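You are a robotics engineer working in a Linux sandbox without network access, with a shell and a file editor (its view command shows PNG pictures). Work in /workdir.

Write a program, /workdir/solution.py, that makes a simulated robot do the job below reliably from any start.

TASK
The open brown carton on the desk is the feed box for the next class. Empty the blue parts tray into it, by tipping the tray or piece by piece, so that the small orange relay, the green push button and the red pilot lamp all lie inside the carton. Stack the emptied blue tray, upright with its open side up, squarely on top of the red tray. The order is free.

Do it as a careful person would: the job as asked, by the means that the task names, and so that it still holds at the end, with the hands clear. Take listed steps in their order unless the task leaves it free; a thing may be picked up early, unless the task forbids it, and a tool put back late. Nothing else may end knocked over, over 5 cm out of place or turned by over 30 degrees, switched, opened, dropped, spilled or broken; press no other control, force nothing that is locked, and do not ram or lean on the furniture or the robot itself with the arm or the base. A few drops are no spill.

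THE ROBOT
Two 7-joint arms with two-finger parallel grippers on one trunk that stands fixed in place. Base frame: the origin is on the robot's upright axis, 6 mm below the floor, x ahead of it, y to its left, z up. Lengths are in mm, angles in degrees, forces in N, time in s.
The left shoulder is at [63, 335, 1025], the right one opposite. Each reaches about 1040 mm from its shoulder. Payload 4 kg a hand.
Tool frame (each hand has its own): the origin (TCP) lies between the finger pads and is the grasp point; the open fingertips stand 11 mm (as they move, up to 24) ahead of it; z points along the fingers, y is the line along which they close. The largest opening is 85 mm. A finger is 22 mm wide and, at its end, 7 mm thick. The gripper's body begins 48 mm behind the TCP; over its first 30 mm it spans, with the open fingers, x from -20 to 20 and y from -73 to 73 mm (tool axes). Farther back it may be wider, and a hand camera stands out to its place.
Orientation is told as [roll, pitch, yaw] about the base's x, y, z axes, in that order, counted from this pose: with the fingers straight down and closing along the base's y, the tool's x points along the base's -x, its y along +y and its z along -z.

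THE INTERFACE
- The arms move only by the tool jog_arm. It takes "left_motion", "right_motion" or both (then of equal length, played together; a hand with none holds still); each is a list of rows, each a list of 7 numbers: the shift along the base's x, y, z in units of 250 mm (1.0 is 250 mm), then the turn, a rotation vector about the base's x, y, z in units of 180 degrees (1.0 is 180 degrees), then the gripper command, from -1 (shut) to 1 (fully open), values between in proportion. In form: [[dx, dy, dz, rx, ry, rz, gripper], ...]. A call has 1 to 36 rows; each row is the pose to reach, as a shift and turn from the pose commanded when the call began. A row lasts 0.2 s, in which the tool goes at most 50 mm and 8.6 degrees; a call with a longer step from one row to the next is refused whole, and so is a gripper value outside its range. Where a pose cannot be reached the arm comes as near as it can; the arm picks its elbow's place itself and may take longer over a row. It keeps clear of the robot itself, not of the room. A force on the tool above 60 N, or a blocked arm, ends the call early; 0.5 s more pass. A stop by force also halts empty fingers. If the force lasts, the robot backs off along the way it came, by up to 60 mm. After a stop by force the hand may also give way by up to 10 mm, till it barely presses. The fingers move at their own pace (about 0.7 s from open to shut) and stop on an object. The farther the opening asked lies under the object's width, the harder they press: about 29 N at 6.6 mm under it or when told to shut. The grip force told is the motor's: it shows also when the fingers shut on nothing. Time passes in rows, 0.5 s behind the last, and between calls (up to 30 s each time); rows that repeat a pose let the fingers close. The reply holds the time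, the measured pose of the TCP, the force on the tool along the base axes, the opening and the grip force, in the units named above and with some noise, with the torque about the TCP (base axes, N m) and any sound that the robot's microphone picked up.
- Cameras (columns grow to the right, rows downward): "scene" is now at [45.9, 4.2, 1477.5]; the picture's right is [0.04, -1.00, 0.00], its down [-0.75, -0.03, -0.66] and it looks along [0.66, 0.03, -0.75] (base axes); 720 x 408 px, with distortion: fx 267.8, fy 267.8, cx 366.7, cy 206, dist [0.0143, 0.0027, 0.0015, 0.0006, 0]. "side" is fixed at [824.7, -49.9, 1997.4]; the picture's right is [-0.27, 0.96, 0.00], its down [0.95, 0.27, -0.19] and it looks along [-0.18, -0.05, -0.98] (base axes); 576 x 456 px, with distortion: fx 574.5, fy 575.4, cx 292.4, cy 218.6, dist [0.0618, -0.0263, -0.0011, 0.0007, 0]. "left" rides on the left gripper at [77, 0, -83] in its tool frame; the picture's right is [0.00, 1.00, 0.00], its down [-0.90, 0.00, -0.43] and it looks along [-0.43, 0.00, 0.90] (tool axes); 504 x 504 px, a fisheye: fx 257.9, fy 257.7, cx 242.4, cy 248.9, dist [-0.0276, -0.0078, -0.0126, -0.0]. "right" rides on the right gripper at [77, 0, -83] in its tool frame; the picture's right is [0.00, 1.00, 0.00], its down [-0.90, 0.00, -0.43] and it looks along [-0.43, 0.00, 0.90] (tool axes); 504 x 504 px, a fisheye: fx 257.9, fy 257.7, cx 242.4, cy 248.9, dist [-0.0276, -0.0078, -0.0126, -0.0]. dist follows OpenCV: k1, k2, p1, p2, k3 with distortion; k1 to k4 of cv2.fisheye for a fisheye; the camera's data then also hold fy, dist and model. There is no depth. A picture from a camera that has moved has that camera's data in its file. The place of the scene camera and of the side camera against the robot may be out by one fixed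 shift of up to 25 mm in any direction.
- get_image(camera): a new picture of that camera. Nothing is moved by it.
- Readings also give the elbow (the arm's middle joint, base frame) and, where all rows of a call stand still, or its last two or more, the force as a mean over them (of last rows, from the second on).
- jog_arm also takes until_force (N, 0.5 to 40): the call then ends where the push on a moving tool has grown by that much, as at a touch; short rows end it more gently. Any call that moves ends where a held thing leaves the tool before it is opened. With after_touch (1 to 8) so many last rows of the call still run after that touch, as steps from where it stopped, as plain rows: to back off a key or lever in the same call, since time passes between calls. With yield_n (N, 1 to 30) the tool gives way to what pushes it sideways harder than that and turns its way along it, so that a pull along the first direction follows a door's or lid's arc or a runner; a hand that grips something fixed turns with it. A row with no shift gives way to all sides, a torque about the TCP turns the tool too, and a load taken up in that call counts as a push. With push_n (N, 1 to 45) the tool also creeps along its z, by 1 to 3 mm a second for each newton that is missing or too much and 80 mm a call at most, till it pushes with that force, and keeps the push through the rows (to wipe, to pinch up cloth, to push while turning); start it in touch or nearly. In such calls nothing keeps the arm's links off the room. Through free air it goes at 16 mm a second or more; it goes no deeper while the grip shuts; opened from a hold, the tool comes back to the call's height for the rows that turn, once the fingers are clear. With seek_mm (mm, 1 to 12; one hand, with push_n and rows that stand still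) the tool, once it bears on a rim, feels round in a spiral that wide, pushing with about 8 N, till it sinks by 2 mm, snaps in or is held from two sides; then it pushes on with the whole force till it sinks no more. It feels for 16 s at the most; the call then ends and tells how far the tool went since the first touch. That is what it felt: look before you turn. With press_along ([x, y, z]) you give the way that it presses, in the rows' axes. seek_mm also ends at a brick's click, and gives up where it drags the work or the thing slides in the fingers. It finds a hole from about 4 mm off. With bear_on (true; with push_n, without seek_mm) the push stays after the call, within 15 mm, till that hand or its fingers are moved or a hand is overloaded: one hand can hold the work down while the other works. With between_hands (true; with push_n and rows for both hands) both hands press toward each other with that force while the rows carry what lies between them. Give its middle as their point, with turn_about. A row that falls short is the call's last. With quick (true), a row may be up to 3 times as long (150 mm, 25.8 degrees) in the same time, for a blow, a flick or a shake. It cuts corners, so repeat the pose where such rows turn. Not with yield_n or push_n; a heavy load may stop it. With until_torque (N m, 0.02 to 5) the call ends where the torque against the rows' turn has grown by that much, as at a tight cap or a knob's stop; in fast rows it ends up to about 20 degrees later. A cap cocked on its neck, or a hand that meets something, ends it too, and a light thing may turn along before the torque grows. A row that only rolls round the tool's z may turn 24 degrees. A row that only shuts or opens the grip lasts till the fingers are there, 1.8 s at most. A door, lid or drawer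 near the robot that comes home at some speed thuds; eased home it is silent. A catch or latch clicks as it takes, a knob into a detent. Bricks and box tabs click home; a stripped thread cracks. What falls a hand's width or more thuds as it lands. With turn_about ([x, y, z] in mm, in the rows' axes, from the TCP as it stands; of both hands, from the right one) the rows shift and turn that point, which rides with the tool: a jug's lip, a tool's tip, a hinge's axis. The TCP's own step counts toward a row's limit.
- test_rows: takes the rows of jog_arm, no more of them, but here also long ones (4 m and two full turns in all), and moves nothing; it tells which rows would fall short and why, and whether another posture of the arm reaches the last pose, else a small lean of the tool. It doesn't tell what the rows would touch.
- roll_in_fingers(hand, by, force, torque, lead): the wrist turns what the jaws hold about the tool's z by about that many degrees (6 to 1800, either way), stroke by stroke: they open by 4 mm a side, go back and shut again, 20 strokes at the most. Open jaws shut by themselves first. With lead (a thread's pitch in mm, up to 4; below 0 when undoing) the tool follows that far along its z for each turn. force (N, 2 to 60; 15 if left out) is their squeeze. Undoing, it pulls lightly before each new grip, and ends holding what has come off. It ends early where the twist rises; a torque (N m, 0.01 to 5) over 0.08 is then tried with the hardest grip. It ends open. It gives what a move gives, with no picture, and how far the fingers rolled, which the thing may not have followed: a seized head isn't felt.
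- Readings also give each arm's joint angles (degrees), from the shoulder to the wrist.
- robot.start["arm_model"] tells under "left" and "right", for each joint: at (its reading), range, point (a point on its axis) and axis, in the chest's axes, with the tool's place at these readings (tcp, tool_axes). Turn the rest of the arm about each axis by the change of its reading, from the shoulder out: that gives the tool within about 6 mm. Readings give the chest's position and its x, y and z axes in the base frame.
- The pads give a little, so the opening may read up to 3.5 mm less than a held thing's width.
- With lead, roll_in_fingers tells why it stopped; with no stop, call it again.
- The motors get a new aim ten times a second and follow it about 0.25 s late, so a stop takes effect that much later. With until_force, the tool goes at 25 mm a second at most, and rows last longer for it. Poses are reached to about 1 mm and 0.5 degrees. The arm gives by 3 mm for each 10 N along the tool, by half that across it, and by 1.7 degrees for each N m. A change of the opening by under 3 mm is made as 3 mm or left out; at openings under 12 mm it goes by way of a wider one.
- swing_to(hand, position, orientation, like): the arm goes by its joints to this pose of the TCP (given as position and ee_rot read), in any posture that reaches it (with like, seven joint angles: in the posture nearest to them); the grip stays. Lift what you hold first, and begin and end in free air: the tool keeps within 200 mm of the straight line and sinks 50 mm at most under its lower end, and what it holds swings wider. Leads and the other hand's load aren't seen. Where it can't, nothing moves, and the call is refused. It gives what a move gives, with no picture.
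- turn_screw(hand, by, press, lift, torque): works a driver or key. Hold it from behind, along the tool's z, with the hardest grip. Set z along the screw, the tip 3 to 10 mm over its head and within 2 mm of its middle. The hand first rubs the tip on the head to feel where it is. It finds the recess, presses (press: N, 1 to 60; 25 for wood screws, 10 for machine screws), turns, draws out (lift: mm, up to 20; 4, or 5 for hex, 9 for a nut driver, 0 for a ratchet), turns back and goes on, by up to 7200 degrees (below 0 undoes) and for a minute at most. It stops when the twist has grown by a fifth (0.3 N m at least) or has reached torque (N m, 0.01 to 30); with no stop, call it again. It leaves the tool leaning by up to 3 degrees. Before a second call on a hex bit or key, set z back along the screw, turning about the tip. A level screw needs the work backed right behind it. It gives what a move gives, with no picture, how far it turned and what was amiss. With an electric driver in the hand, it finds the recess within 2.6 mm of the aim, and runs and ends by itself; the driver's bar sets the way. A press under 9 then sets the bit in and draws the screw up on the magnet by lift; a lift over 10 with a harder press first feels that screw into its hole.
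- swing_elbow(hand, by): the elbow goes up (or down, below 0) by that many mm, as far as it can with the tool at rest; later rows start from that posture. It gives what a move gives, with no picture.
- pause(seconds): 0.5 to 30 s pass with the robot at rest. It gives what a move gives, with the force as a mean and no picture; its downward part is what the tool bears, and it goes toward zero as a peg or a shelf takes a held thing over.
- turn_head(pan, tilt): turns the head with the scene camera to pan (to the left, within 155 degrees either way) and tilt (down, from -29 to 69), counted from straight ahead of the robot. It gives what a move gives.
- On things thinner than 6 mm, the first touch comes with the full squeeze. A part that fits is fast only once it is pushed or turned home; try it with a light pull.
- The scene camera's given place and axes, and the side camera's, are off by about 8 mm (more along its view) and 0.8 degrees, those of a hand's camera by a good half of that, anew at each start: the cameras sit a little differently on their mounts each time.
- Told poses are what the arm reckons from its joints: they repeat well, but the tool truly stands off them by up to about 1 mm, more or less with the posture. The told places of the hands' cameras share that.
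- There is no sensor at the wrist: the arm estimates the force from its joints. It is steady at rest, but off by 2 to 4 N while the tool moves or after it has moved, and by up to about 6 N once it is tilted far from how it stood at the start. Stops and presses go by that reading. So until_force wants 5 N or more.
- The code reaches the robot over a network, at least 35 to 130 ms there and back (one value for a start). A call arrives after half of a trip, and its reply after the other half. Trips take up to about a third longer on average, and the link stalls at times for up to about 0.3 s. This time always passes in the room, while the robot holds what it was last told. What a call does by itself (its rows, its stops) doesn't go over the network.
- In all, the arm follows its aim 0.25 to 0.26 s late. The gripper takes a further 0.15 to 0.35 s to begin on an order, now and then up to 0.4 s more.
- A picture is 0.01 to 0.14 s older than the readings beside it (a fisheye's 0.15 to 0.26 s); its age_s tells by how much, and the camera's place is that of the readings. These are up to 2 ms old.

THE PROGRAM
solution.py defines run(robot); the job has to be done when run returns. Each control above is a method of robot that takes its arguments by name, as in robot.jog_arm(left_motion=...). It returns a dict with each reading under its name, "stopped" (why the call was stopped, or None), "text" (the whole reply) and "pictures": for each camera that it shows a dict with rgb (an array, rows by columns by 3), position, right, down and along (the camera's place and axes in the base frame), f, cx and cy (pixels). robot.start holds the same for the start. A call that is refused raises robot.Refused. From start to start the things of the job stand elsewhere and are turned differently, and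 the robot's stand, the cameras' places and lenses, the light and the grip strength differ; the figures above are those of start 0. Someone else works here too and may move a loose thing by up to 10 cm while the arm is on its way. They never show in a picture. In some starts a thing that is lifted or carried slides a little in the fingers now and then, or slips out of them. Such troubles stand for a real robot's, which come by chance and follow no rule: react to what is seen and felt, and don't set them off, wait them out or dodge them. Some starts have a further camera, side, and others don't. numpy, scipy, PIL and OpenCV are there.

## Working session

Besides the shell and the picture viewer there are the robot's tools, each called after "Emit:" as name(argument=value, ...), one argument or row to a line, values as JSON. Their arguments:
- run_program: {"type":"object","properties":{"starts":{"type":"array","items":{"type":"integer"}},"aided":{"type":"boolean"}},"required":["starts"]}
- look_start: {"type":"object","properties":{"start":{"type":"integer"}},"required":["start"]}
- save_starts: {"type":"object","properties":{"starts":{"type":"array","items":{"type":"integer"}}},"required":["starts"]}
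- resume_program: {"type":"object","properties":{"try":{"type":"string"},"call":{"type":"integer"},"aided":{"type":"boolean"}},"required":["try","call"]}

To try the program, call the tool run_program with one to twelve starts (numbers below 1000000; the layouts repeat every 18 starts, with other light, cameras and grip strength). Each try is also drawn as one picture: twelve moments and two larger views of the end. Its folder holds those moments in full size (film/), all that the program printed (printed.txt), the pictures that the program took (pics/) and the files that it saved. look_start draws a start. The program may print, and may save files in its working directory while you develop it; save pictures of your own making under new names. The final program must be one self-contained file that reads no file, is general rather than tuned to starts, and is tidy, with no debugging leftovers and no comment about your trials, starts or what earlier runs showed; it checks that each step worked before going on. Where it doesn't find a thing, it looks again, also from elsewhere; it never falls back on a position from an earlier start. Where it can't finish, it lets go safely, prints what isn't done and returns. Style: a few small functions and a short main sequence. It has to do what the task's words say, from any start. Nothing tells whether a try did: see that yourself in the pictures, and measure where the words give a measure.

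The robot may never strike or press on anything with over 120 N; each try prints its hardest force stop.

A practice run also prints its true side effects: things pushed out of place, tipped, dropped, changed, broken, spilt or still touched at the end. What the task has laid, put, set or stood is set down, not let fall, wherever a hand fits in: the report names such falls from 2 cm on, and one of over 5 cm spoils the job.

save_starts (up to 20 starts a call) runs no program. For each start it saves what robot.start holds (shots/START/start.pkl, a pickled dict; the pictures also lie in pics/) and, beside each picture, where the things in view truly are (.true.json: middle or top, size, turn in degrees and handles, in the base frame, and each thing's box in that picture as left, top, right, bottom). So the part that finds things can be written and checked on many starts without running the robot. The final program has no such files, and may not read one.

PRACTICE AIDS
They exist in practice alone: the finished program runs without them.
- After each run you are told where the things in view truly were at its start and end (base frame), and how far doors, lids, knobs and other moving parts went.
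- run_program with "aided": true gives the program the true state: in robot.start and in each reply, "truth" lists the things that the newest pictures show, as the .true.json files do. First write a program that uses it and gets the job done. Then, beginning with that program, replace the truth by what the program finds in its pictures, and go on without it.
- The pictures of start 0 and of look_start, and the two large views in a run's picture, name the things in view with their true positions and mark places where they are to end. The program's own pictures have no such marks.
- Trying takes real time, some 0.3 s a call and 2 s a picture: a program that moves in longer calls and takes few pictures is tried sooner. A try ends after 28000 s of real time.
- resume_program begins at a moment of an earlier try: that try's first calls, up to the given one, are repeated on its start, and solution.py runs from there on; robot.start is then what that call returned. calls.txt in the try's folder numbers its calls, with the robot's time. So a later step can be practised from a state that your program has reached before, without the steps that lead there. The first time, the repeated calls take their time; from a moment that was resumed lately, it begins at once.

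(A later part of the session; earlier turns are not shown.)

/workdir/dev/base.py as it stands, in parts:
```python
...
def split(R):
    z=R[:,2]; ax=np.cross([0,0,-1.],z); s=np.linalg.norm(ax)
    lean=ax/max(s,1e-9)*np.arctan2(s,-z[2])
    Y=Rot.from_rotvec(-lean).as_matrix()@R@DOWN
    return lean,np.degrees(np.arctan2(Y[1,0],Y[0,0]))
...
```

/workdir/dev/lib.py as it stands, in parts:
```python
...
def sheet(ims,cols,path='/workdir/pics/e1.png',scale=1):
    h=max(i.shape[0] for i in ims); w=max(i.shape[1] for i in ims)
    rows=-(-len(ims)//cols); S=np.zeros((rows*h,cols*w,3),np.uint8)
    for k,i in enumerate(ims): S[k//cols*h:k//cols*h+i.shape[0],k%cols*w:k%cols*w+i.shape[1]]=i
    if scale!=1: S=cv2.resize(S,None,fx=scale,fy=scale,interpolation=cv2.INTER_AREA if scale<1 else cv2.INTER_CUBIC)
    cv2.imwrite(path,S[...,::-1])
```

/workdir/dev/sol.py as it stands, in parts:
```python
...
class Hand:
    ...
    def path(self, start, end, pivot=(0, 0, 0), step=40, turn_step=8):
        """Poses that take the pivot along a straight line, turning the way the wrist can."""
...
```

Emit:
run_program(
  starts=[36000,36020,36039,36058,36078,36098,36118,36137,36156,36175,36194,36214],
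)

```text
start 36000: the program ran to its end; ended at 291 s after 153 calls; force stops 0; side effects: none; picture: runs/024_start36000/film.png
truly, at the start (base frame, mm): relay middle [744.0, 101.0, 825.0], turned -6.0 degrees; open carton middle [704.0, -119.0, 908.0], turned 92.0 degrees; spare button middle [752.0, 189.0, 835.0], turned -6.0 degrees; pilot lamp middle [759.0, 258.0, 838.0], turned -6.0 degrees; parts tray middle [752.0, 189.0, 845.0], turned 84.0 degrees; parts tray middle [708.0, -448.0, 845.0], turned -178.0 degrees
truly, at the end (base frame, mm): relay middle [643.0, -202.0, 832.0], turned -85.0 degrees; open carton middle [704.0, -119.0, 908.0], turned 92.0 degrees; spare button middle [703.0, -161.0, 835.0], turned -34.0 degrees; pilot lamp middle [737.0, -95.0, 828.0], turned 88.0 degrees; parts tray middle [707.0, -446.0, 915.0], turned 2.0 degrees; parts tray middle [708.0, -448.0, 845.0], turned -178.0 degrees; second clamp meter jaw trigger middle [750.0, 446.0, 827.0], turned to -0.0 degrees (shut 0.0, open 28.0); clamp meter second range knob middle [803.0, 465.0, 855.0], turned to 0.0 degrees (shut 0.0, open 150.0)
truly, parts that move: second clamp meter jaw trigger turns from 0 (shut) to 28 (open) degrees: -0 at the start, -0 to -0 on the way, -0 at the end; clamp meter second range knob turns from 0 (shut) to 150 (open) degrees: 0 at the start, 0 to 0 on the way, 0 at the end; second logic module first input switch turns from -7 (shut) to 7 (open) degrees: -7 at the start, -7 to -7 on the way, -7 at the end; second logic module second input switch turns from -7 (shut) to 7 (open) degrees: -7 at the start, -7 to -7 on the way, -7 at the end; second power console voltage knob turns from 0 (shut) to 228 (open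) degrees: -0 at the start, -0 to -0 on the way, -0 at the end; second logic module gate knob turns from 0 (shut) to 100 (open) degrees: -0 at the start, -0 to -0 on the way, -0 at the end; second signal generator power switch turns from -7 (shut) to 7 (open) degrees: -7 at the start, -7 to -7 on the way, -7 at the end; second power console start button slides from 0 (shut) to 3 (open) mm: -0 at the start, -0 to -0 on the way, -0 at the end
Done: the three parts are in the carton and the blue tray is stacked on the red one

start 36020: the program ran to its end; ended at 304 s after 169 calls; force stops 0; side effects: none; picture: runs/024_start36020/film.png
truly, at the start (base frame, mm): relay middle [656.0, 266.0, 825.0], turned 5.0 degrees; open carton middle [695.0, 40.0, 908.0], turned -110.0 degrees; spare button middle [648.0, 354.0, 835.0], turned 5.0 degrees; pilot lamp middle [642.0, 424.0, 838.0], turned 5.0 degrees; parts tray middle [648.0, 354.0, 845.0], turned 95.0 degrees; parts tray middle [714.0, -318.0, 845.0], turned -22.0 degrees
truly, at the end (base frame, mm): relay middle [752.0, 64.0, 825.0], turned -115.0 degrees; open carton middle [695.0, 40.0, 908.0], turned -110.0 degrees; spare button middle [742.0, -1.0, 829.0], turned 147.0 degrees; pilot lamp middle [617.0, -26.0, 828.0], turned 80.0 degrees; parts tray middle [716.0, -317.0, 915.0], turned -22.0 degrees; parts tray middle [714.0, -318.0, 845.0], turned -22.0 degrees; second clamp meter jaw trigger middle [598.0, 606.0, 827.0], turned to -0.0 degrees (shut 0.0, open 28.0); clamp meter second range knob middle [647.0, 635.0, 855.0], turned to 0.0 degrees (shut 0.0, open 150.0); clamp meter middle [645.0, 635.0, 827.0], turned 95.0 degrees; second signal generator waveform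 knob middle [888.0, 585.0, 1230.0], turned to -0.0 degrees (shut 0.0, open 100.0); second power console emergency stop button middle [827.0, 602.0, 890.0], slid to 0.0 (shut 0.0, open 8.0); second signal generator power switch middle [901.0, 491.0, 1230.0], turned to -7.0 degrees (shut -7.0, open 7.0); second power console stop button middle [858.0, 539.0, 890.0], slid to -0.0 (shut 0.0, open 3.0)
truly, parts that move: second clamp meter jaw trigger turns from 0 (shut) to 28 (open) degrees: -0 at the start, -0 to -0 on the way, -0 at the end; clamp meter second range knob turns from 0 (shut) to 150 (open) degrees: 0 at the start, 0 to 0 on the way, 0 at the end; second signal generator waveform knob turns from 0 (shut) to 100 (open) degrees: -0 at the start, -0 to -0 on the way, -0 at the end; second power console emergency stop button slides from 0 (shut) to 8 (open) mm: 0 at the start, 0 to 0 on the way, 0 at the end; second signal generator power switch turns from -7 (shut) to 7 (open) degrees: -7 at the start, -7 to -7 on the way, -7 at the end; second power console stop button slides from 0 (shut) to 3 (open) mm: -0 at the start, -0 to -0 on the way, -0 at the end; second power console voltage knob turns from 0 (shut) to 228 (open) degrees: -0 at the start, -0 to -0 on the way, -0 at the end; second logic module first input switch turns from -7 (shut) to 7 (open) degrees: -7 at the start, -7 to -7 on the way, -7 at the end
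Done: the three parts are in the carton and the blue tray is stacked on the red one

start 36039: the program ran to its end; ended at 304 s after 158 calls; force stops 0; side effects: none; picture: runs/024_start36039/film.png
truly, at the start (base frame, mm): relay middle [764.0, -55.0, 823.0], turned -7.0 degrees; open carton middle [761.0, -250.0, 906.0], turned -24.0 degrees; spare button middle [774.0, 32.0, 833.0], turned -7.0 degrees; pilot lamp middle [783.0, 102.0, 835.0], turned -7.0 degrees; parts tray middle [774.0, 32.0, 843.0], turned 83.0 degrees; parts tray middle [676.0, -548.0, 843.0], turned -31.0 degrees
truly, at the end (base frame, mm): relay middle [835.0, -296.0, 826.0], turned 87.0 degrees; open carton middle [761.0, -251.0, 906.0], turned -24.0 degrees; spare button middle [717.0, -236.0, 833.0], turned 70.0 degrees; pilot lamp middle [787.0, -245.0, 825.0], turned 70.0 degrees; parts tray middle [677.0, -550.0, 913.0], turned -32.0 degrees; parts tray middle [676.0, -548.0, 843.0], turned -31.0 degrees
truly, parts that move: second clamp meter jaw trigger turns from 0 (shut) to 28 (open) degrees: -0 at the start, -0 to -0 on the way, -0 at the end; clamp meter second range knob turns from 0 (shut) to 150 (open) degrees: 0 at the start, 0 to 0 on the way, 0 at the end; second power console voltage knob turns from 0 (shut) to 228 (open) degrees: -0 at the start, -0 to -0 on the way, -0 at the end; second logic module gate knob turns from 0 (shut) to 100 (open) degrees: -0 at the start, -0 to -0 on the way, -0 at the end; second logic module second input switch turns from -7 (shut) to 7 (open) degrees: -7 at the start, -7 to -7 on the way, -7 at the end; second resistance box hundreds knob turns from 0 (shut) to 270 (open) degrees: 270 at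 the start, 270 to 270 on the way, 270 at the end; second desk left drawer slides from 0 (shut) to 320 (open) mm: 0 at the start, 0 to 0 on the way, 0 at the end; second logic module first input switch turns from -7 (shut) to 7 (open) degrees: -7 at the start, -7 to -7 on the way, -7 at the end
Done: the three parts are in the carton and the blue tray is stacked on the red one

start 36058: the program ran to its end; ended at 304 s after 154 calls; force stops 0; side effects: none; picture: runs/024_start36058/film.png
truly, at the start (base frame, mm): relay middle [754.0, 149.0, 827.0], turned -6.0 degrees; open carton middle [752.0, -64.0, 910.0], turned 0.0 degrees; spare button middle [763.0, 237.0, 837.0], turned -6.0 degrees; pilot lamp middle [771.0, 306.0, 840.0], turned -6.0 degrees; parts tray middle [763.0, 237.0, 847.0], turned 84.0 degrees; parts tray middle [669.0, -465.0, 847.0], turned 84.0 degrees
truly, at the end (base frame, mm): relay middle [720.0, -56.0, 827.0], turned 178.0 degrees; open carton middle [752.0, -64.0, 910.0], turned 0.0 degrees; spare button middle [780.0, -23.0, 837.0], turned 177.0 degrees; pilot lamp middle [842.0, -44.0, 840.0], turned -1.0 degrees; parts tray middle [669.0, -465.0, 917.0], turned 85.0 degrees; parts tray middle [669.0, -465.0, 847.0], turned 84.0 degrees; second clamp meter jaw trigger middle [763.0, 494.0, 829.0], turned to -0.0 degrees (shut 0.0, open 28.0); clamp meter second range knob middle [817.0, 512.0, 857.0], turned to 0.0 degrees (shut 0.0, open 150.0)
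truly, parts that move: second clamp meter jaw trigger turns from 0 (shut) to 28 (open) degrees: -0 at the start, -0 to -0 on the way, -0 at the end; clamp meter second range knob turns from 0 (shut) to 150 (open) degrees: 0 at the start, 0 to 0 on the way, 0 at the end; second power console voltage knob turns from 0 (shut) to 228 (open) degrees: -0 at the start, -0 to -0 on the way, -0 at the end; second logic module first input switch turns from -7 (shut) to 7 (open) degrees: -7 at the start, -7 to -7 on the way, -7 at the end; second logic module second input switch turns from -7 (shut) to 7 (open) degrees: -7 at the start, -7 to -7 on the way, -7 at the end; second power console start button slides from 0 (shut) to 3 (open) mm: -0 at the start, -0 to -0 on the way, -0 at the end; second logic module gate knob turns from 0 (shut) to 100 (open) degrees: -0 at the start, -0 to -0 on the way, -0 at the end; second signal generator power switch turns from -7 (shut) to 7 (open) degrees: -7 at the start, -7 to -7 on the way, -7 at the end
Done: the three parts are in the carton and the blue tray is stacked on the red one

start 36078: the program ran to its end; ended at 316 s after 165 calls; force stops 0; side effects: none; picture: runs/024_start36078/film.png
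truly, at the start (base frame, mm): relay middle [620.0, 239.0, 827.0], turned 6.0 degrees; open carton middle [620.0, -25.0, 910.0], turned 6.0 degrees; spare button middle [611.0, 327.0, 838.0], turned 6.0 degrees; pilot lamp middle [604.0, 397.0, 840.0], turned 6.0 degrees; parts tray middle [611.0, 327.0, 848.0], turned 96.0 degrees; parts tray middle [680.0, -325.0, 848.0], turned 129.0 degrees
truly, at the end (base frame, mm): relay middle [663.0, -32.0, 835.0], turned 143.0 degrees; open carton middle [620.0, -25.0, 910.0], turned 6.0 degrees; spare button middle [607.0, -11.0, 838.0], turned 139.0 degrees; pilot lamp middle [655.0, 41.0, 830.0], turned 98.0 degrees; parts tray middle [679.0, -325.0, 918.0], turned 128.0 degrees; parts tray middle [680.0, -325.0, 848.0], turned 129.0 degrees; clamp meter second range knob middle [607.0, 608.0, 857.0], turned to 0.0 degrees (shut 0.0, open 150.0); second clamp meter jaw trigger middle [558.0, 579.0, 830.0], turned to -0.0 degrees (shut 0.0, open 28.0); clamp meter middle [605.0, 608.0, 830.0], turned 96.0 degrees; second signal generator waveform knob middle [884.0, 629.0, 1233.0], turned to -0.0 degrees (shut 0.0, open 100.0); second power console emergency stop button middle [823.0, 645.0, 893.0], slid to 0.0 (shut 0.0, open 8.0); second signal generator power switch middle [898.0, 535.0, 1233.0], turned to -7.0 degrees (shut -7.0, open 7.0); second power console stop button middle [855.0, 583.0, 893.0], slid to -0.0 (shut 0.0, open 3.0)
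truly, parts that move: clamp meter second range knob turns from 0 (shut) to 150 (open) degrees: 0 at the start, 0 to 0 on the way, 0 at the end; second clamp meter jaw trigger turns from 0 (shut) to 28 (open) degrees: -0 at the start, -0 to -0 on the way, -0 at the end; second power console emergency stop button slides from 0 (shut) to 8 (open) mm: 0 at the start, 0 to 0 on the way, 0 at the end; second signal generator power switch turns from -7 (shut) to 7 (open) degrees: -7 at the start, -7 to -7 on the way, -7 at the end; second power console stop button slides from 0 (shut) to 3 (open) mm: -0 at the start, -0 to -0 on the way, -0 at the end; second signal generator waveform knob turns from 0 (shut) to 100 (open) degrees: -0 at the start, -0 to -0 on the way, -0 at the end; second power console voltage knob turns from 0 (shut) to 228 (open) degrees: -0 at the start, -0 to -0 on the way, -0 at the end; second desk left drawer slides from 0 (shut) to 320 (open) mm: 0 at the start, 0 to 0 on the way, 0 at the end
Done: the three parts are in the carton and the blue tray is stacked on the red one

start 36098: the program ran to its end; ended at 321 s after 171 calls; force stops 0; side effects: none; picture: runs/024_start36098/film.png
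truly, at the start (base frame, mm): relay middle [719.0, 159.0, 829.0], turned 4.0 degrees; open carton middle [730.0, -54.0, 912.0], turned 6.0 degrees; spare button middle [712.0, 247.0, 839.0], turned 4.0 degrees; pilot lamp middle [707.0, 317.0, 842.0], turned 4.0 degrees; parts tray middle [712.0, 247.0, 849.0], turned 94.0 degrees; parts tray middle [693.0, -304.0, 849.0], turned 97.0 degrees
truly, at the end (base frame, mm): relay middle [700.0, -55.0, 829.0], turned -177.0 degrees; open carton middle [730.0, -54.0, 912.0], turned 6.0 degrees; spare button middle [737.0, -15.0, 839.0], turned -133.0 degrees; pilot lamp middle [805.0, -22.0, 832.0], turned -84.0 degrees; parts tray middle [689.0, -302.0, 919.0], turned 97.0 degrees; parts tray middle [693.0, -304.0, 849.0], turned 97.0 degrees; second clamp meter jaw trigger middle [667.0, 500.0, 831.0], turned to -0.0 degrees (shut 0.0, open 28.0); clamp meter second range knob middle [716.0, 528.0, 859.0], turned to 0.0 degrees (shut 0.0, open 150.0); clamp meter middle [714.0, 528.0, 831.0], turned 94.0 degrees
truly, parts that move: second clamp meter jaw trigger turns from 0 (shut) to 28 (open) degrees: -0 at the start, -0 to -0 on the way, -0 at the end; clamp meter second range knob turns from 0 (shut) to 150 (open) degrees: 0 at the start, 0 to 0 on the way, 0 at the end; second power console voltage knob turns from 0 (shut) to 228 (open) degrees: -0 at the start, -0 to -0 on the way, -0 at the end; second logic module gate knob turns from 0 (shut) to 100 (open) degrees: -0 at the start, -0 to -0 on the way, -0 at the end; second logic module second input switch turns from -7 (shut) to 7 (open) degrees: -7 at the start, -7 to -7 on the way, -7 at the end; second logic module first input switch turns from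 -7 (shut) to 7 (open) degrees: -7 at the start, -7 to -7 on the way, -7 at the end; second resistance box hundreds knob turns from 0 (shut) to 270 (open) degrees: 270 at the start, 270 to 270 on the way, 270 at the end; second desk left drawer slides from 0 (shut) to 320 (open) mm: 0 at the start, 0 to 0 on the way, 0 at the end
Done: the three parts are in the carton and the blue tray is stacked on the red one

start 36118: the program ran to its end; ended at 295 s after 150 calls; force stops 0; side effects: none; picture: runs/024_start36118/film.png
truly, at the start (base frame, mm): relay middle [700.0, 94.0, 826.0], turned 5.0 degrees; open carton middle [646.0, -103.0, 909.0], turned 2.0 degrees; spare button middle [693.0, 182.0, 836.0], turned 5.0 degrees; pilot lamp middle [687.0, 252.0, 839.0], turned 5.0 degrees; parts tray middle [693.0, 182.0, 846.0], turned 95.0 degrees; parts tray middle [727.0, -352.0, 846.0], turned -178.0 degrees
truly, at the end (base frame, mm): relay middle [655.0, -74.0, 826.0], turned 175.0 degrees; open carton middle [646.0, -103.0, 909.0], turned 2.0 degrees; spare button middle [622.0, -100.0, 836.0], turned 180.0 degrees; pilot lamp middle [710.0, -74.0, 839.0], turned 168.0 degrees; parts tray middle [725.0, -351.0, 916.0], turned 2.0 degrees; parts tray middle [727.0, -352.0, 846.0], turned -178.0 degrees; clamp meter second range knob middle [693.0, 463.0, 856.0], turned to 0.0 degrees (shut 0.0, open 150.0); second clamp meter jaw trigger middle [644.0, 435.0, 828.0], turned to -0.0 degrees (shut 0.0, open 28.0); clamp meter middle [691.0, 463.0, 828.0], turned 95.0 degrees; second power console emergency stop button middle [857.0, 607.0, 891.0], slid to 0.0 (shut 0.0, open 8.0)
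truly, parts that move: clamp meter second range knob turns from 0 (shut) to 150 (open) degrees: 0 at the start, 0 to 0 on the way, 0 at the end; second clamp meter jaw trigger turns from 0 (shut) to 28 (open) degrees: -0 at the start, -0 to -0 on the way, -0 at the end; second power console emergency stop button slides from 0 (shut) to 8 (open) mm: 0 at the start, 0 to 0 on the way, 0 at the end; second power console voltage knob turns from 0 (shut) to 228 (open) degrees: -0 at the start, -0 to -0 on the way, -0 at the end; second logic module gate knob turns from 0 (shut) to 100 (open) degrees: -0 at the start, -0 to -0 on the way, -0 at the end; second logic module second input switch turns from -7 (shut) to 7 (open) degrees: -7 at the start, -7 to -7 on the way, -7 at the end; second resistance box hundreds knob turns from 0 (shut) to 270 (open) degrees: 270 at the start, 270 to 270 on the way, 270 at the end; second logic module first input switch turns from -7 (shut) to 7 (open) degrees: -7 at the start, -7 to -7 on the way, -7 at the end
Done: the three parts are in the carton and the blue tray is stacked on the red one

start 36137: the program ran to its end; ended at 316 s after 174 calls; force stops 0; side effects: none; picture: runs/024_start36137/film.png
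truly, at the start (base frame, mm): relay middle [671.0, 212.0, 825.0], turned 6.0 degrees; open carton middle [692.0, 23.0, 908.0], turned 3.0 degrees; spare button middle [662.0, 300.0, 835.0], turned 6.0 degrees; pilot lamp middle [655.0, 370.0, 838.0], turned 6.0 degrees; parts tray middle [662.0, 300.0, 845.0], turned 96.0 degrees; parts tray middle [746.0, -298.0, 845.0], turned 34.0 degrees
truly, at the end (base frame, mm): relay middle [663.0, 42.0, 825.0], turned 11.0 degrees; open carton middle [692.0, 23.0, 908.0], turned 3.0 degrees; spare button middle [744.0, 20.0, 835.0], turned 113.0 degrees; pilot lamp middle [703.0, 55.0, 838.0], turned -147.0 degrees; parts tray middle [747.0, -298.0, 915.0], turned 34.0 degrees; parts tray middle [746.0, -298.0, 845.0], turned 34.0 degrees; clamp meter second range knob middle [657.0, 581.0, 855.0], turned to 0.0 degrees (shut 0.0, open 150.0); second clamp meter jaw trigger middle [609.0, 552.0, 827.0], turned to -0.0 degrees (shut 0.0, open 28.0); clamp meter middle [655.0, 581.0, 827.0], turned 96.0 degrees
truly, parts that move: clamp meter second range knob turns from 0 (shut) to 150 (open) degrees: 0 at the start, 0 to 0 on the way, 0 at the end; second clamp meter jaw trigger turns from 0 (shut) to 28 (open) degrees: -0 at the start, -0 to -0 on the way, -0 at the end; second power console voltage knob turns from 0 (shut) to 228 (open) degrees: -0 at the start, -0 to -0 on the way, -0 at the end; second logic module gate knob turns from 0 (shut) to 100 (open) degrees: -0 at the start, -0 to -0 on the way, -0 at the end; second logic module second input switch turns from -7 (shut) to 7 (open) degrees: -7 at the start, -7 to -7 on the way, -7 at the end; second logic module first input switch turns from -7 (shut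) to 7 (open) degrees: -7 at the start, -7 to -7 on the way, -7 at the end; second desk left drawer slides from 0 (shut) to 320 (open) mm: 0 at the start, 0 to 0 on the way, 0 at the end; second resistance box hundreds knob turns from 0 (shut) to 270 (open) degrees: 270 at the start, 270 to 270 on the way, 270 at the end
Done: the three parts are in the carton and the blue tray is stacked on the red one

start 36156: the program ran to its end; ended at 301 s after 157 calls; force stops 0; side effects: none; picture: runs/024_start36156/film.png
truly, at the start (base frame, mm): relay middle [680.0, 24.0, 825.0], turned -5.0 degrees; open carton middle [641.0, -194.0, 908.0], turned 12.0 degrees; spare button middle [688.0, 112.0, 835.0], turned -5.0 degrees; pilot lamp middle [694.0, 182.0, 838.0], turned -5.0 degrees; parts tray middle [688.0, 112.0, 845.0], turned 85.0 degrees; parts tray middle [597.0, -480.0, 845.0], turned 39.0 degrees
truly, at the end (base frame, mm): relay middle [683.0, -190.0, 825.0], turned 169.0 degrees; open carton middle [641.0, -194.0, 908.0], turned 12.0 degrees; spare button middle [648.0, -190.0, 835.0], turned -175.0 degrees; pilot lamp middle [623.0, -234.0, 828.0], turned -160.0 degrees; parts tray middle [597.0, -479.0, 915.0], turned 39.0 degrees; parts tray middle [597.0, -480.0, 845.0], turned 39.0 degrees; second clamp meter jaw trigger middle [685.0, 369.0, 827.0], turned to -0.0 degrees (shut 0.0, open 28.0); clamp meter second range knob middle [738.0, 389.0, 855.0], turned to 0.0 degrees (shut 0.0, open 150.0); second delay timer power switch middle [881.0, -651.0, 1222.0], turned to -7.0 degrees (shut -7.0, open 7.0); second delay timer delay knob middle [886.0, -552.0, 1275.0], turned to 0.0 degrees (shut 0.0, open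 140.0); second milliammeter input switch middle [898.0, -469.0, 1245.0], turned to -7.0 degrees (shut -7.0, open 7.0); second power console direct voltage knob middle [858.0, -436.0, 930.0], turned to 0.0 degrees (shut 0.0, open 240.0); clamp meter middle [736.0, 389.0, 827.0], turned 85.0 degrees
truly, parts that move: second clamp meter jaw trigger turns from 0 (shut) to 28 (open) degrees: -0 at the start, -0 to -0 on the way, -0 at the end; clamp meter second range knob turns from 0 (shut) to 150 (open) degrees: 0 at the start, 0 to 0 on the way, 0 at the end; second power console direct voltage knob turns from 0 (shut) to 240 (open) degrees: 0 at the start, 0 to 0 on the way, 0 at the end; second delay timer power switch turns from -7 (shut) to 7 (open) degrees: -7 at the start, -7 to -7 on the way, -7 at the end; second delay timer delay knob turns from 0 (shut) to 140 (open) degrees: 0 at the start, 0 to 0 on the way, 0 at the end; second milliammeter input switch turns from -7 (shut) to 7 (open) degrees: -7 at the start, -7 to -7 on the way, -7 at the end; second power console voltage knob turns from 0 (shut) to 228 (open) degrees: -0 at the start, -0 to -0 on the way, -0 at the end; second logic module gate knob turns from 0 (shut) to 100 (open) degrees: -0 at the start, -0 to -0 on the way, -0 at the end
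Done: the three parts are in the carton and the blue tray is stacked on the red one

start 36175: the program ran to its end; ended at 362 s after 207 calls; force stops 0; side effects: none; picture: runs/024_start36175/film.png
truly, at the start (base frame, mm): relay middle [756.0, 99.0, 827.0], turned 5.0 degrees; open carton middle [734.0, -132.0, 910.0], turned 2.0 degrees; spare button middle [749.0, 186.0, 837.0], turned 5.0 degrees; pilot lamp middle [743.0, 256.0, 840.0], turned 5.0 degrees; parts tray middle [749.0, 186.0, 847.0], turned 95.0 degrees; parts tray middle [777.0, -432.0, 847.0], turned 81.0 degrees
truly, at the end (base frame, mm): relay middle [748.0, -144.0, 830.0], turned 157.0 degrees; open carton middle [734.0, -132.0, 910.0], turned 2.0 degrees; spare button middle [707.0, -127.0, 837.0], turned -173.0 degrees; pilot lamp middle [765.0, -116.0, 830.0], turned 119.0 degrees; parts tray middle [776.0, -432.0, 917.0], turned 81.0 degrees; parts tray middle [777.0, -432.0, 847.0], turned 81.0 degrees; second clamp meter jaw trigger middle [699.0, 439.0, 829.0], turned to -0.0 degrees (shut 0.0, open 28.0); clamp meter second range knob middle [749.0, 468.0, 857.0], turned to 0.0 degrees (shut 0.0, open 150.0); clamp meter middle [747.0, 467.0, 829.0], turned 95.0 degrees
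truly, parts that move: second clamp meter jaw trigger turns from 0 (shut) to 28 (open) degrees: -0 at the start, -0 to -0 on the way, -0 at the end; clamp meter second range knob turns from 0 (shut) to 150 (open) degrees: 0 at the start, 0 to 0 on the way, 0 at the end; second power console voltage knob turns from 0 (shut) to 228 (open) degrees: -0 at the start, -0 to -0 on the way, -0 at the end; second logic module gate knob turns from 0 (shut) to 100 (open) degrees: -0 at the start, -0 to -0 on the way, -0 at the end; second logic module second input switch turns from -7 (shut) to 7 (open) degrees: -7 at the start, -7 to -7 on the way, -7 at the end; second logic module first input switch turns from -7 (shut) to 7 (open) degrees: -7 at the start, -7 to -7 on the way, -7 at the end; second resistance box hundreds knob turns from 0 (shut) to 270 (open) degrees: 270 at the start, 270 to 270 on the way, 270 at the end; second desk left drawer slides from 0 (shut) to 320 (open) mm: 0 at the start, 0 to 0 on the way, 0 at the end
Done: the three parts are in the carton and the blue tray is stacked on the red one

start 36194: the program ran to its end; ended at 376 s after 187 calls; force stops 0; side effects: none; picture: runs/024_start36194/film.png
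truly, at the start (base frame, mm): relay middle [701.0, 33.0, 831.0], turned -3.0 degrees; open carton middle [638.0, -198.0, 914.0], turned 84.0 degrees; spare button middle [706.0, 121.0, 841.0], turned -3.0 degrees; pilot lamp middle [711.0, 191.0, 843.0], turned -3.0 degrees; parts tray middle [706.0, 121.0, 851.0], turned 87.0 degrees; parts tray middle [639.0, -462.0, 851.0], turned -180.0 degrees
truly, at the end (base frame, mm): relay middle [614.0, -207.0, 831.0], turned 49.0 degrees; open carton middle [638.0, -198.0, 914.0], turned 84.0 degrees; spare button middle [604.0, -252.0, 841.0], turned -81.0 degrees; pilot lamp middle [663.0, -188.0, 834.0], turned -120.0 degrees; parts tray middle [639.0, -464.0, 921.0], turned 179.0 degrees; parts tray middle [639.0, -462.0, 851.0], turned -180.0 degrees; second clamp meter jaw trigger middle [694.0, 378.0, 833.0], turned to -0.0 degrees (shut 0.0, open 28.0); clamp meter second range knob middle [747.0, 399.0, 860.0], turned to 0.0 degrees (shut 0.0, open 150.0); clamp meter middle [745.0, 399.0, 833.0], turned 87.0 degrees
truly, parts that move: second clamp meter jaw trigger turns from 0 (shut) to 28 (open) degrees: -0 at the start, -0 to -0 on the way, -0 at the end; clamp meter second range knob turns from 0 (shut) to 150 (open) degrees: 0 at the start, 0 to 0 on the way, 0 at the end; second power console voltage knob turns from 0 (shut) to 228 (open) degrees: -0 at the start, -0 to -0 on the way, -0 at the end; second logic module gate knob turns from 0 (shut) to 100 (open) degrees: -0 at the start, -0 to -0 on the way, -0 at the end; second logic module second input switch turns from -7 (shut) to 7 (open) degrees: -7 at the start, -7 to -7 on the way, -7 at the end; second desk left drawer slides from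 0 (shut) to 320 (open) mm: 0 at the start, 0 to 0 on the way, 0 at the end; second logic module first input switch turns from -7 (shut) to 7 (open) degrees: -7 at the start, -7 to -7 on the way, -7 at the end; second resistance box hundreds knob turns from 0 (shut) to 270 (open) degrees: 270 at the start, 270 to 270 on the way, 270 at the end
Done: the three parts are in the carton and the blue tray is stacked on the red one

start 36214: the program ran to its end; ended at 308 s after 169 calls; force stops 0; side effects: none; picture: runs/024_start36214/film.png
truly, at the start (base frame, mm): relay middle [766.0, 176.0, 825.0], turned -5.0 degrees; open carton middle [721.0, -85.0, 908.0], turned -21.0 degrees; spare button middle [773.0, 263.0, 835.0], turned -5.0 degrees; pilot lamp middle [778.0, 333.0, 837.0], turned -5.0 degrees; parts tray middle [773.0, 263.0, 845.0], turned 85.0 degrees; parts tray middle [703.0, -365.0, 845.0], turned 73.0 degrees
truly, at the end (base frame, mm): relay middle [699.0, -59.0, 825.0], turned 159.0 degrees; open carton middle [721.0, -85.0, 908.0], turned -21.0 degrees; spare button middle [752.0, -57.0, 835.0], turned 71.0 degrees; pilot lamp middle [802.0, -92.0, 828.0], turned -128.0 degrees; parts tray middle [700.0, -363.0, 915.0], turned 73.0 degrees; parts tray middle [703.0, -365.0, 845.0], turned 73.0 degrees; second clamp meter jaw trigger middle [765.0, 520.0, 827.0], turned to -0.0 degrees (shut 0.0, open 28.0); clamp meter second range knob middle [819.0, 541.0, 854.0], turned to 0.0 degrees (shut 0.0, open 150.0)
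truly, parts that move: second clamp meter jaw trigger turns from 0 (shut) to 28 (open) degrees: -0 at the start, -0 to -0 on the way, -0 at the end; clamp meter second range knob turns from 0 (shut) to 150 (open) degrees: 0 at the start, 0 to 0 on the way, 0 at the end; second power console voltage knob turns from 0 (shut) to 228 (open) degrees: -0 at the start, -0 to -0 on the way, -0 at the end; second logic module first input switch turns from -7 (shut) to 7 (open) degrees: -7 at the start, -7 to -7 on the way, -7 at the end; second logic module second input switch turns from -7 (shut) to 7 (open) degrees: -7 at the start, -7 to -7 on the way, -7 at the end; second logic module gate knob turns from 0 (shut) to 100 (open) degrees: -0 at the start, -0 to -0 on the way, -0 at the end; second signal generator power switch turns from -7 (shut) to 7 (open) degrees: -7 at the start, -7 to -7 on the way, -7 at the end; second power console start button slides from 0 (shut) to 3 (open) mm: -0 at the start, -0 to -0 on the way, -0 at the end
Done: the three parts are in the carton and the blue tray is stacked on the red one
```

```bash
cd /workdir/runs; python - <<'E'
import numpy as np
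D={36000:((704,-119,92),[(643,-202),(703,-161),(737,-95)],(707,-446,915,2),(708,-448,845,-178)),
36020:((695,40,-110),[(752,64),(742,-1),(617,-26)],(716,-317,915,-22),(714,-318,845,-22)),
36039:((761,-251,-24),[(835,-296),(717,-236),(787,-245)],(677,-550,913,-32),(676,-548,843,-31)),
36058:((752,-64,0),[(720,-56),(780,-23),(842,-44)],(669,-465,917,85),(669,-465,847,84)),
36078:((620,-25,6),[(663,-32),(607,-11),(655,41)],(679,-325,918,128),(680,-325,848,129)),
36098:((730,-54,6),[(700,-55),(737,-15),(805,-22)],(689,-302,919,97),(693,-304,849,97)),
36118:((646,-103,2),[(655,-74),(622,-100),(710,-74)],(725,-351,916,2),(727,-352,846,-178)),
36137:((692,23,3),[(663,42),(744,20),(703,55)],(747,-298,915,34),(746,-298,845,34)),
36156:((641,-194,12),[(683,-190),(648,-190),(623,-234)],(597,-479,915,39),(597,-480,845,39)),
36175:((734,-132,2),[(748,-144),(707,-127),(765,-116)],(776,-432,917,81),(777,-432,847,81)),
36194:((638,-198,84),[(614,-207),(604,-252),(663,-188)],(639,-464,921,179),(639,-462,851,-180)),
36214:((721,-85,-21),[(699,-59),(752,-57),(802,-92)],(700,-363,915,73),(703,-365,845,73))}
for k,(c,ps,b,r) in D.items():
    z=(np.array(ps)-c[:2])@[1,1j]*np.exp(-1j*np.radians(c[2]))
    print(k,'inside',bool((abs(z.real)<100).all() and (abs(z.imag)<70).all()),'off %.1f'%np.hypot(b[0]-r[0],b[1]-r[1]),'dz',b[2]-r[2],'turn',(b[3]-r[3]+90)%180-90)
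E
head -3 024_start36175/calls.txt | cut -c1-250; for d in 024_*; do echo "$d: $(grep -iE 'held|left the|slip' $d/calls.txt | cut -c1-200 | tr '\n' ';')"; done; cmp /workdir/solution.py 024_start36214/solution.py && echo same
```

```text
36000 inside True off 2.2 dz 70 turn 0
36020 inside True off 2.2 dz 70 turn 0
36039 inside True off 2.2 dz 70 turn -1
36058 inside True off 0.0 dz 70 turn 1
36078 inside True off 1.0 dz 70 turn -1
36098 inside True off 4.5 dz 70 turn 0
36118 inside True off 2.2 dz 70 turn 0
36137 inside True off 1.0 dz 70 turn 0
36156 inside True off 1.0 dz 70 turn 0
36175 inside True off 1.0 dz 70 turn 0
36194 inside True off 2.0 dz 70 turn -1
36214 inside True off 3.6 dz 70 turn 0
1 6.0 s jog_arm
2 6.8 s swing_elbow
3 12.8 s jog_arm
024_start36000: 
024_start36020: 
024_start36039: 
024_start36058: 
024_start36078: 
024_start36098: 
024_start36118: 
024_start36137: 
024_start36156: 
024_start36175: 
024_start36194: 
024_start36214: 
same
```

View /workdir/runs/024_start36194/film.png

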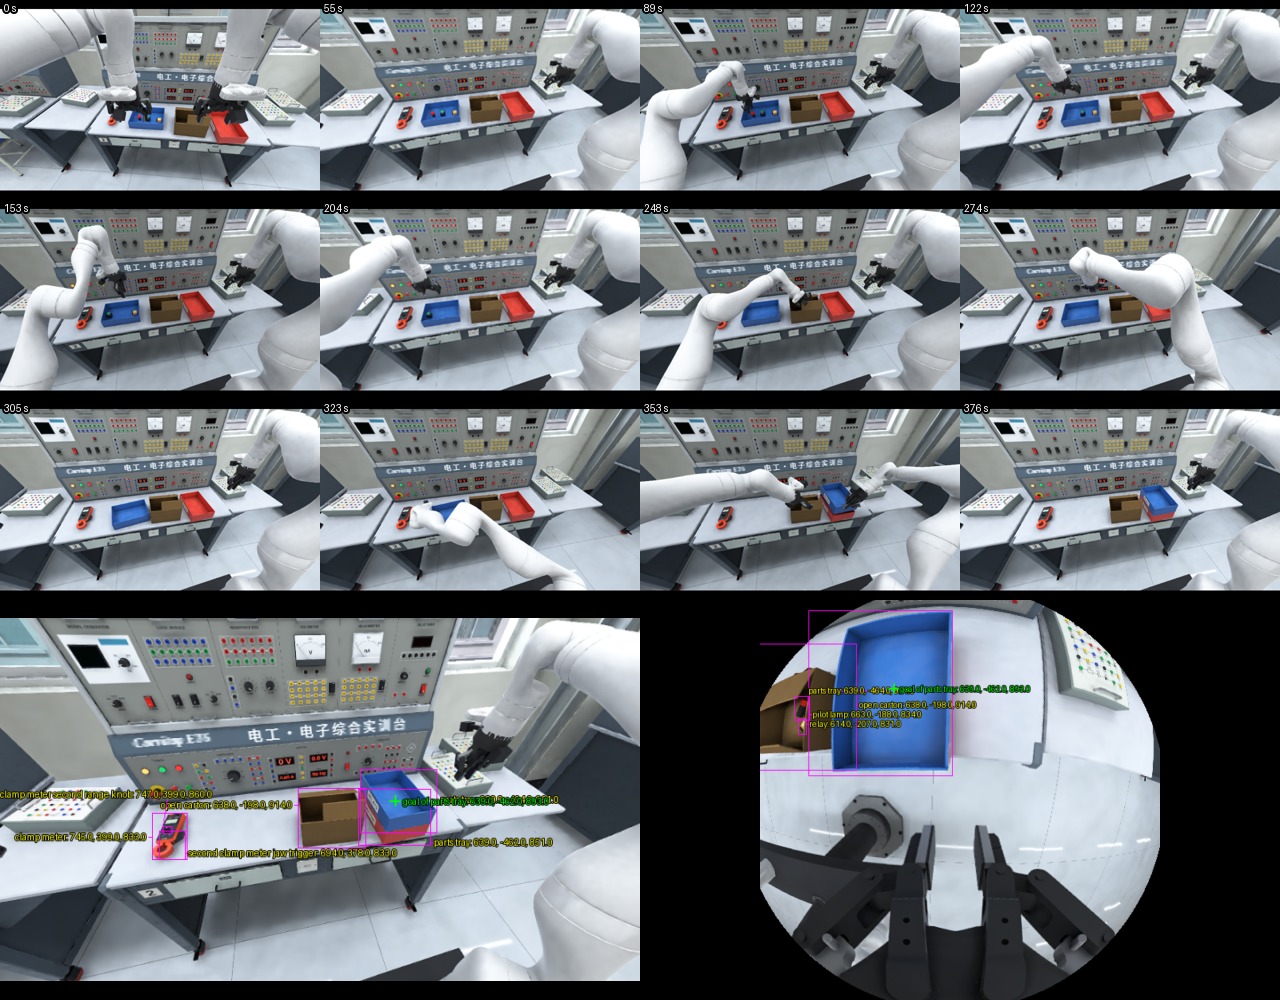

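```bash
cd /workdir/runs; for d in 024_*; do echo "$d: n=$(wc -l <$d/calls.txt) imgs=$(grep -c get_image $d/calls.txt) $(grep -E 'pause|swing_to' $d/calls.txt | tr '\n' ';')"; done; ls 024_start36175/pics | head -8; ls 024_start36175/pics | wc -l
```

```text
024_start36000: n=153 imgs=80 145 277.7 s pause;
024_start36020: n=169 imgs=90 161 291.9 s pause;
024_start36039: n=158 imgs=80 150 291.1 s pause;
024_start36058: n=154 imgs=80 145 289.9 s pause;
024_start36078: n=165 imgs=88 156 302.2 s pause;
024_start36098: n=171 imgs=90 163 308.6 s pause;
024_start36118: n=150 imgs=80 142 282.1 s pause;
024_start36137: n=174 imgs=90 3 14.4 s swing_to;166 304.0 s pause;
024_start36156: n=157 imgs=80 148 287.5 s pause;
024_start36175: n=207 imgs=108 66 145.0 s pause;90 175.5 s pause;199 349.4 s pause;
024_start36194: n=187 imgs=97 141 297.1 s pause;179 361.0 s pause;
024_start36214: n=169 imgs=90 161 296.3 s pause;
000_left.json
000_left.png
000_right.json
000_right.png
000_scene.json
000_scene.png
000_side.json
000_side.png
224
```

```bash
cd /workdir/runs; ls 024_start36175/pics | grep png | sed -n '28,50p' | tr '\n' ' '; cd ../dev; python - <<'E'
from lib import *
def pics(run):
    calls=[l.split() for l in open(f'/workdir/runs/024_start{run}/calls.txt')]
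    g=[(int(c[0]),float(c[1])) for c in calls if c[3]=='get_image']
    fs=sorted(f for f in glob.glob(f'/workdir/runs/024_start{run}/pics/*.png') if not os.path.basename(f).startswith('000'))
    assert len(fs)==len(g); return [(n,t,f) for (n,t),f in zip(g,fs)]
ims=[]
def add(run,sel,k=7):
    row=[x for x in pics(run) if sel(*x)][:k]
    for n,t,f in row:
        im=cv2.imread(f)[...,::-1]
        im=im[100:330,230:500] if 'scene' in f else im[20:400,50:440]
        im=cv2.resize(im,(220,210),interpolation=cv2.INTER_AREA); cv2.putText(im,f'{run} {t:.0f}s',(3,16),0,0.5,(255,255,0),2); ims.append(im)
    ims.extend([np.zeros((210,220,3),np.uint8)]*(k-len(row)))
add(36175,lambda n,t,f:n>60 and 'left' in f,14)
add(36078,lambda n,t,f:t>113 and 'left' in f)
add(36098,lambda n,t,f:t>113 and 'left' in f)
add(36194,lambda n,t,f:n>133)
sheet(ims,7)
E
```

```text
066_scene.png 067_left.png 069_scene.png 070_left.png 073_scene.png 074_left.png 082_scene.png 083_left.png 085_scene.png 086_left.png 088_scene.png 089_left.png 091_scene.png 092_left.png 094_scene.png 095_left.png 097_scene.png 098_left.png 100_scene.png 101_left.png 109_scene.png 110_left.png 112_scene.png 
```

View /workdir/pics/e1.png

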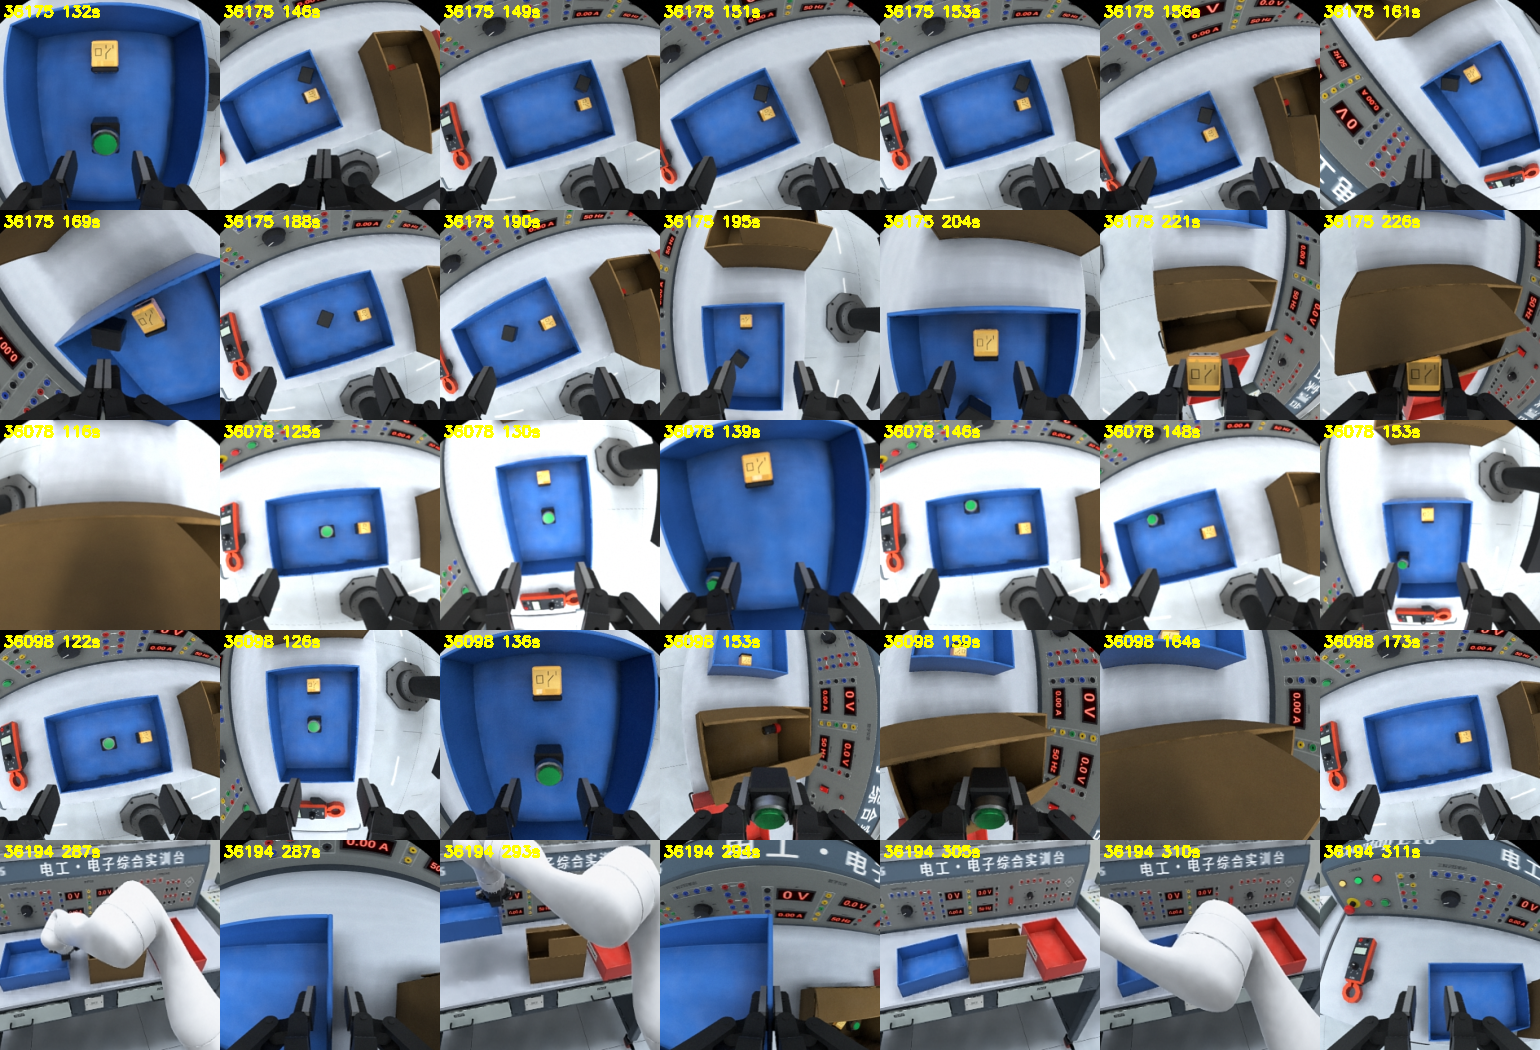

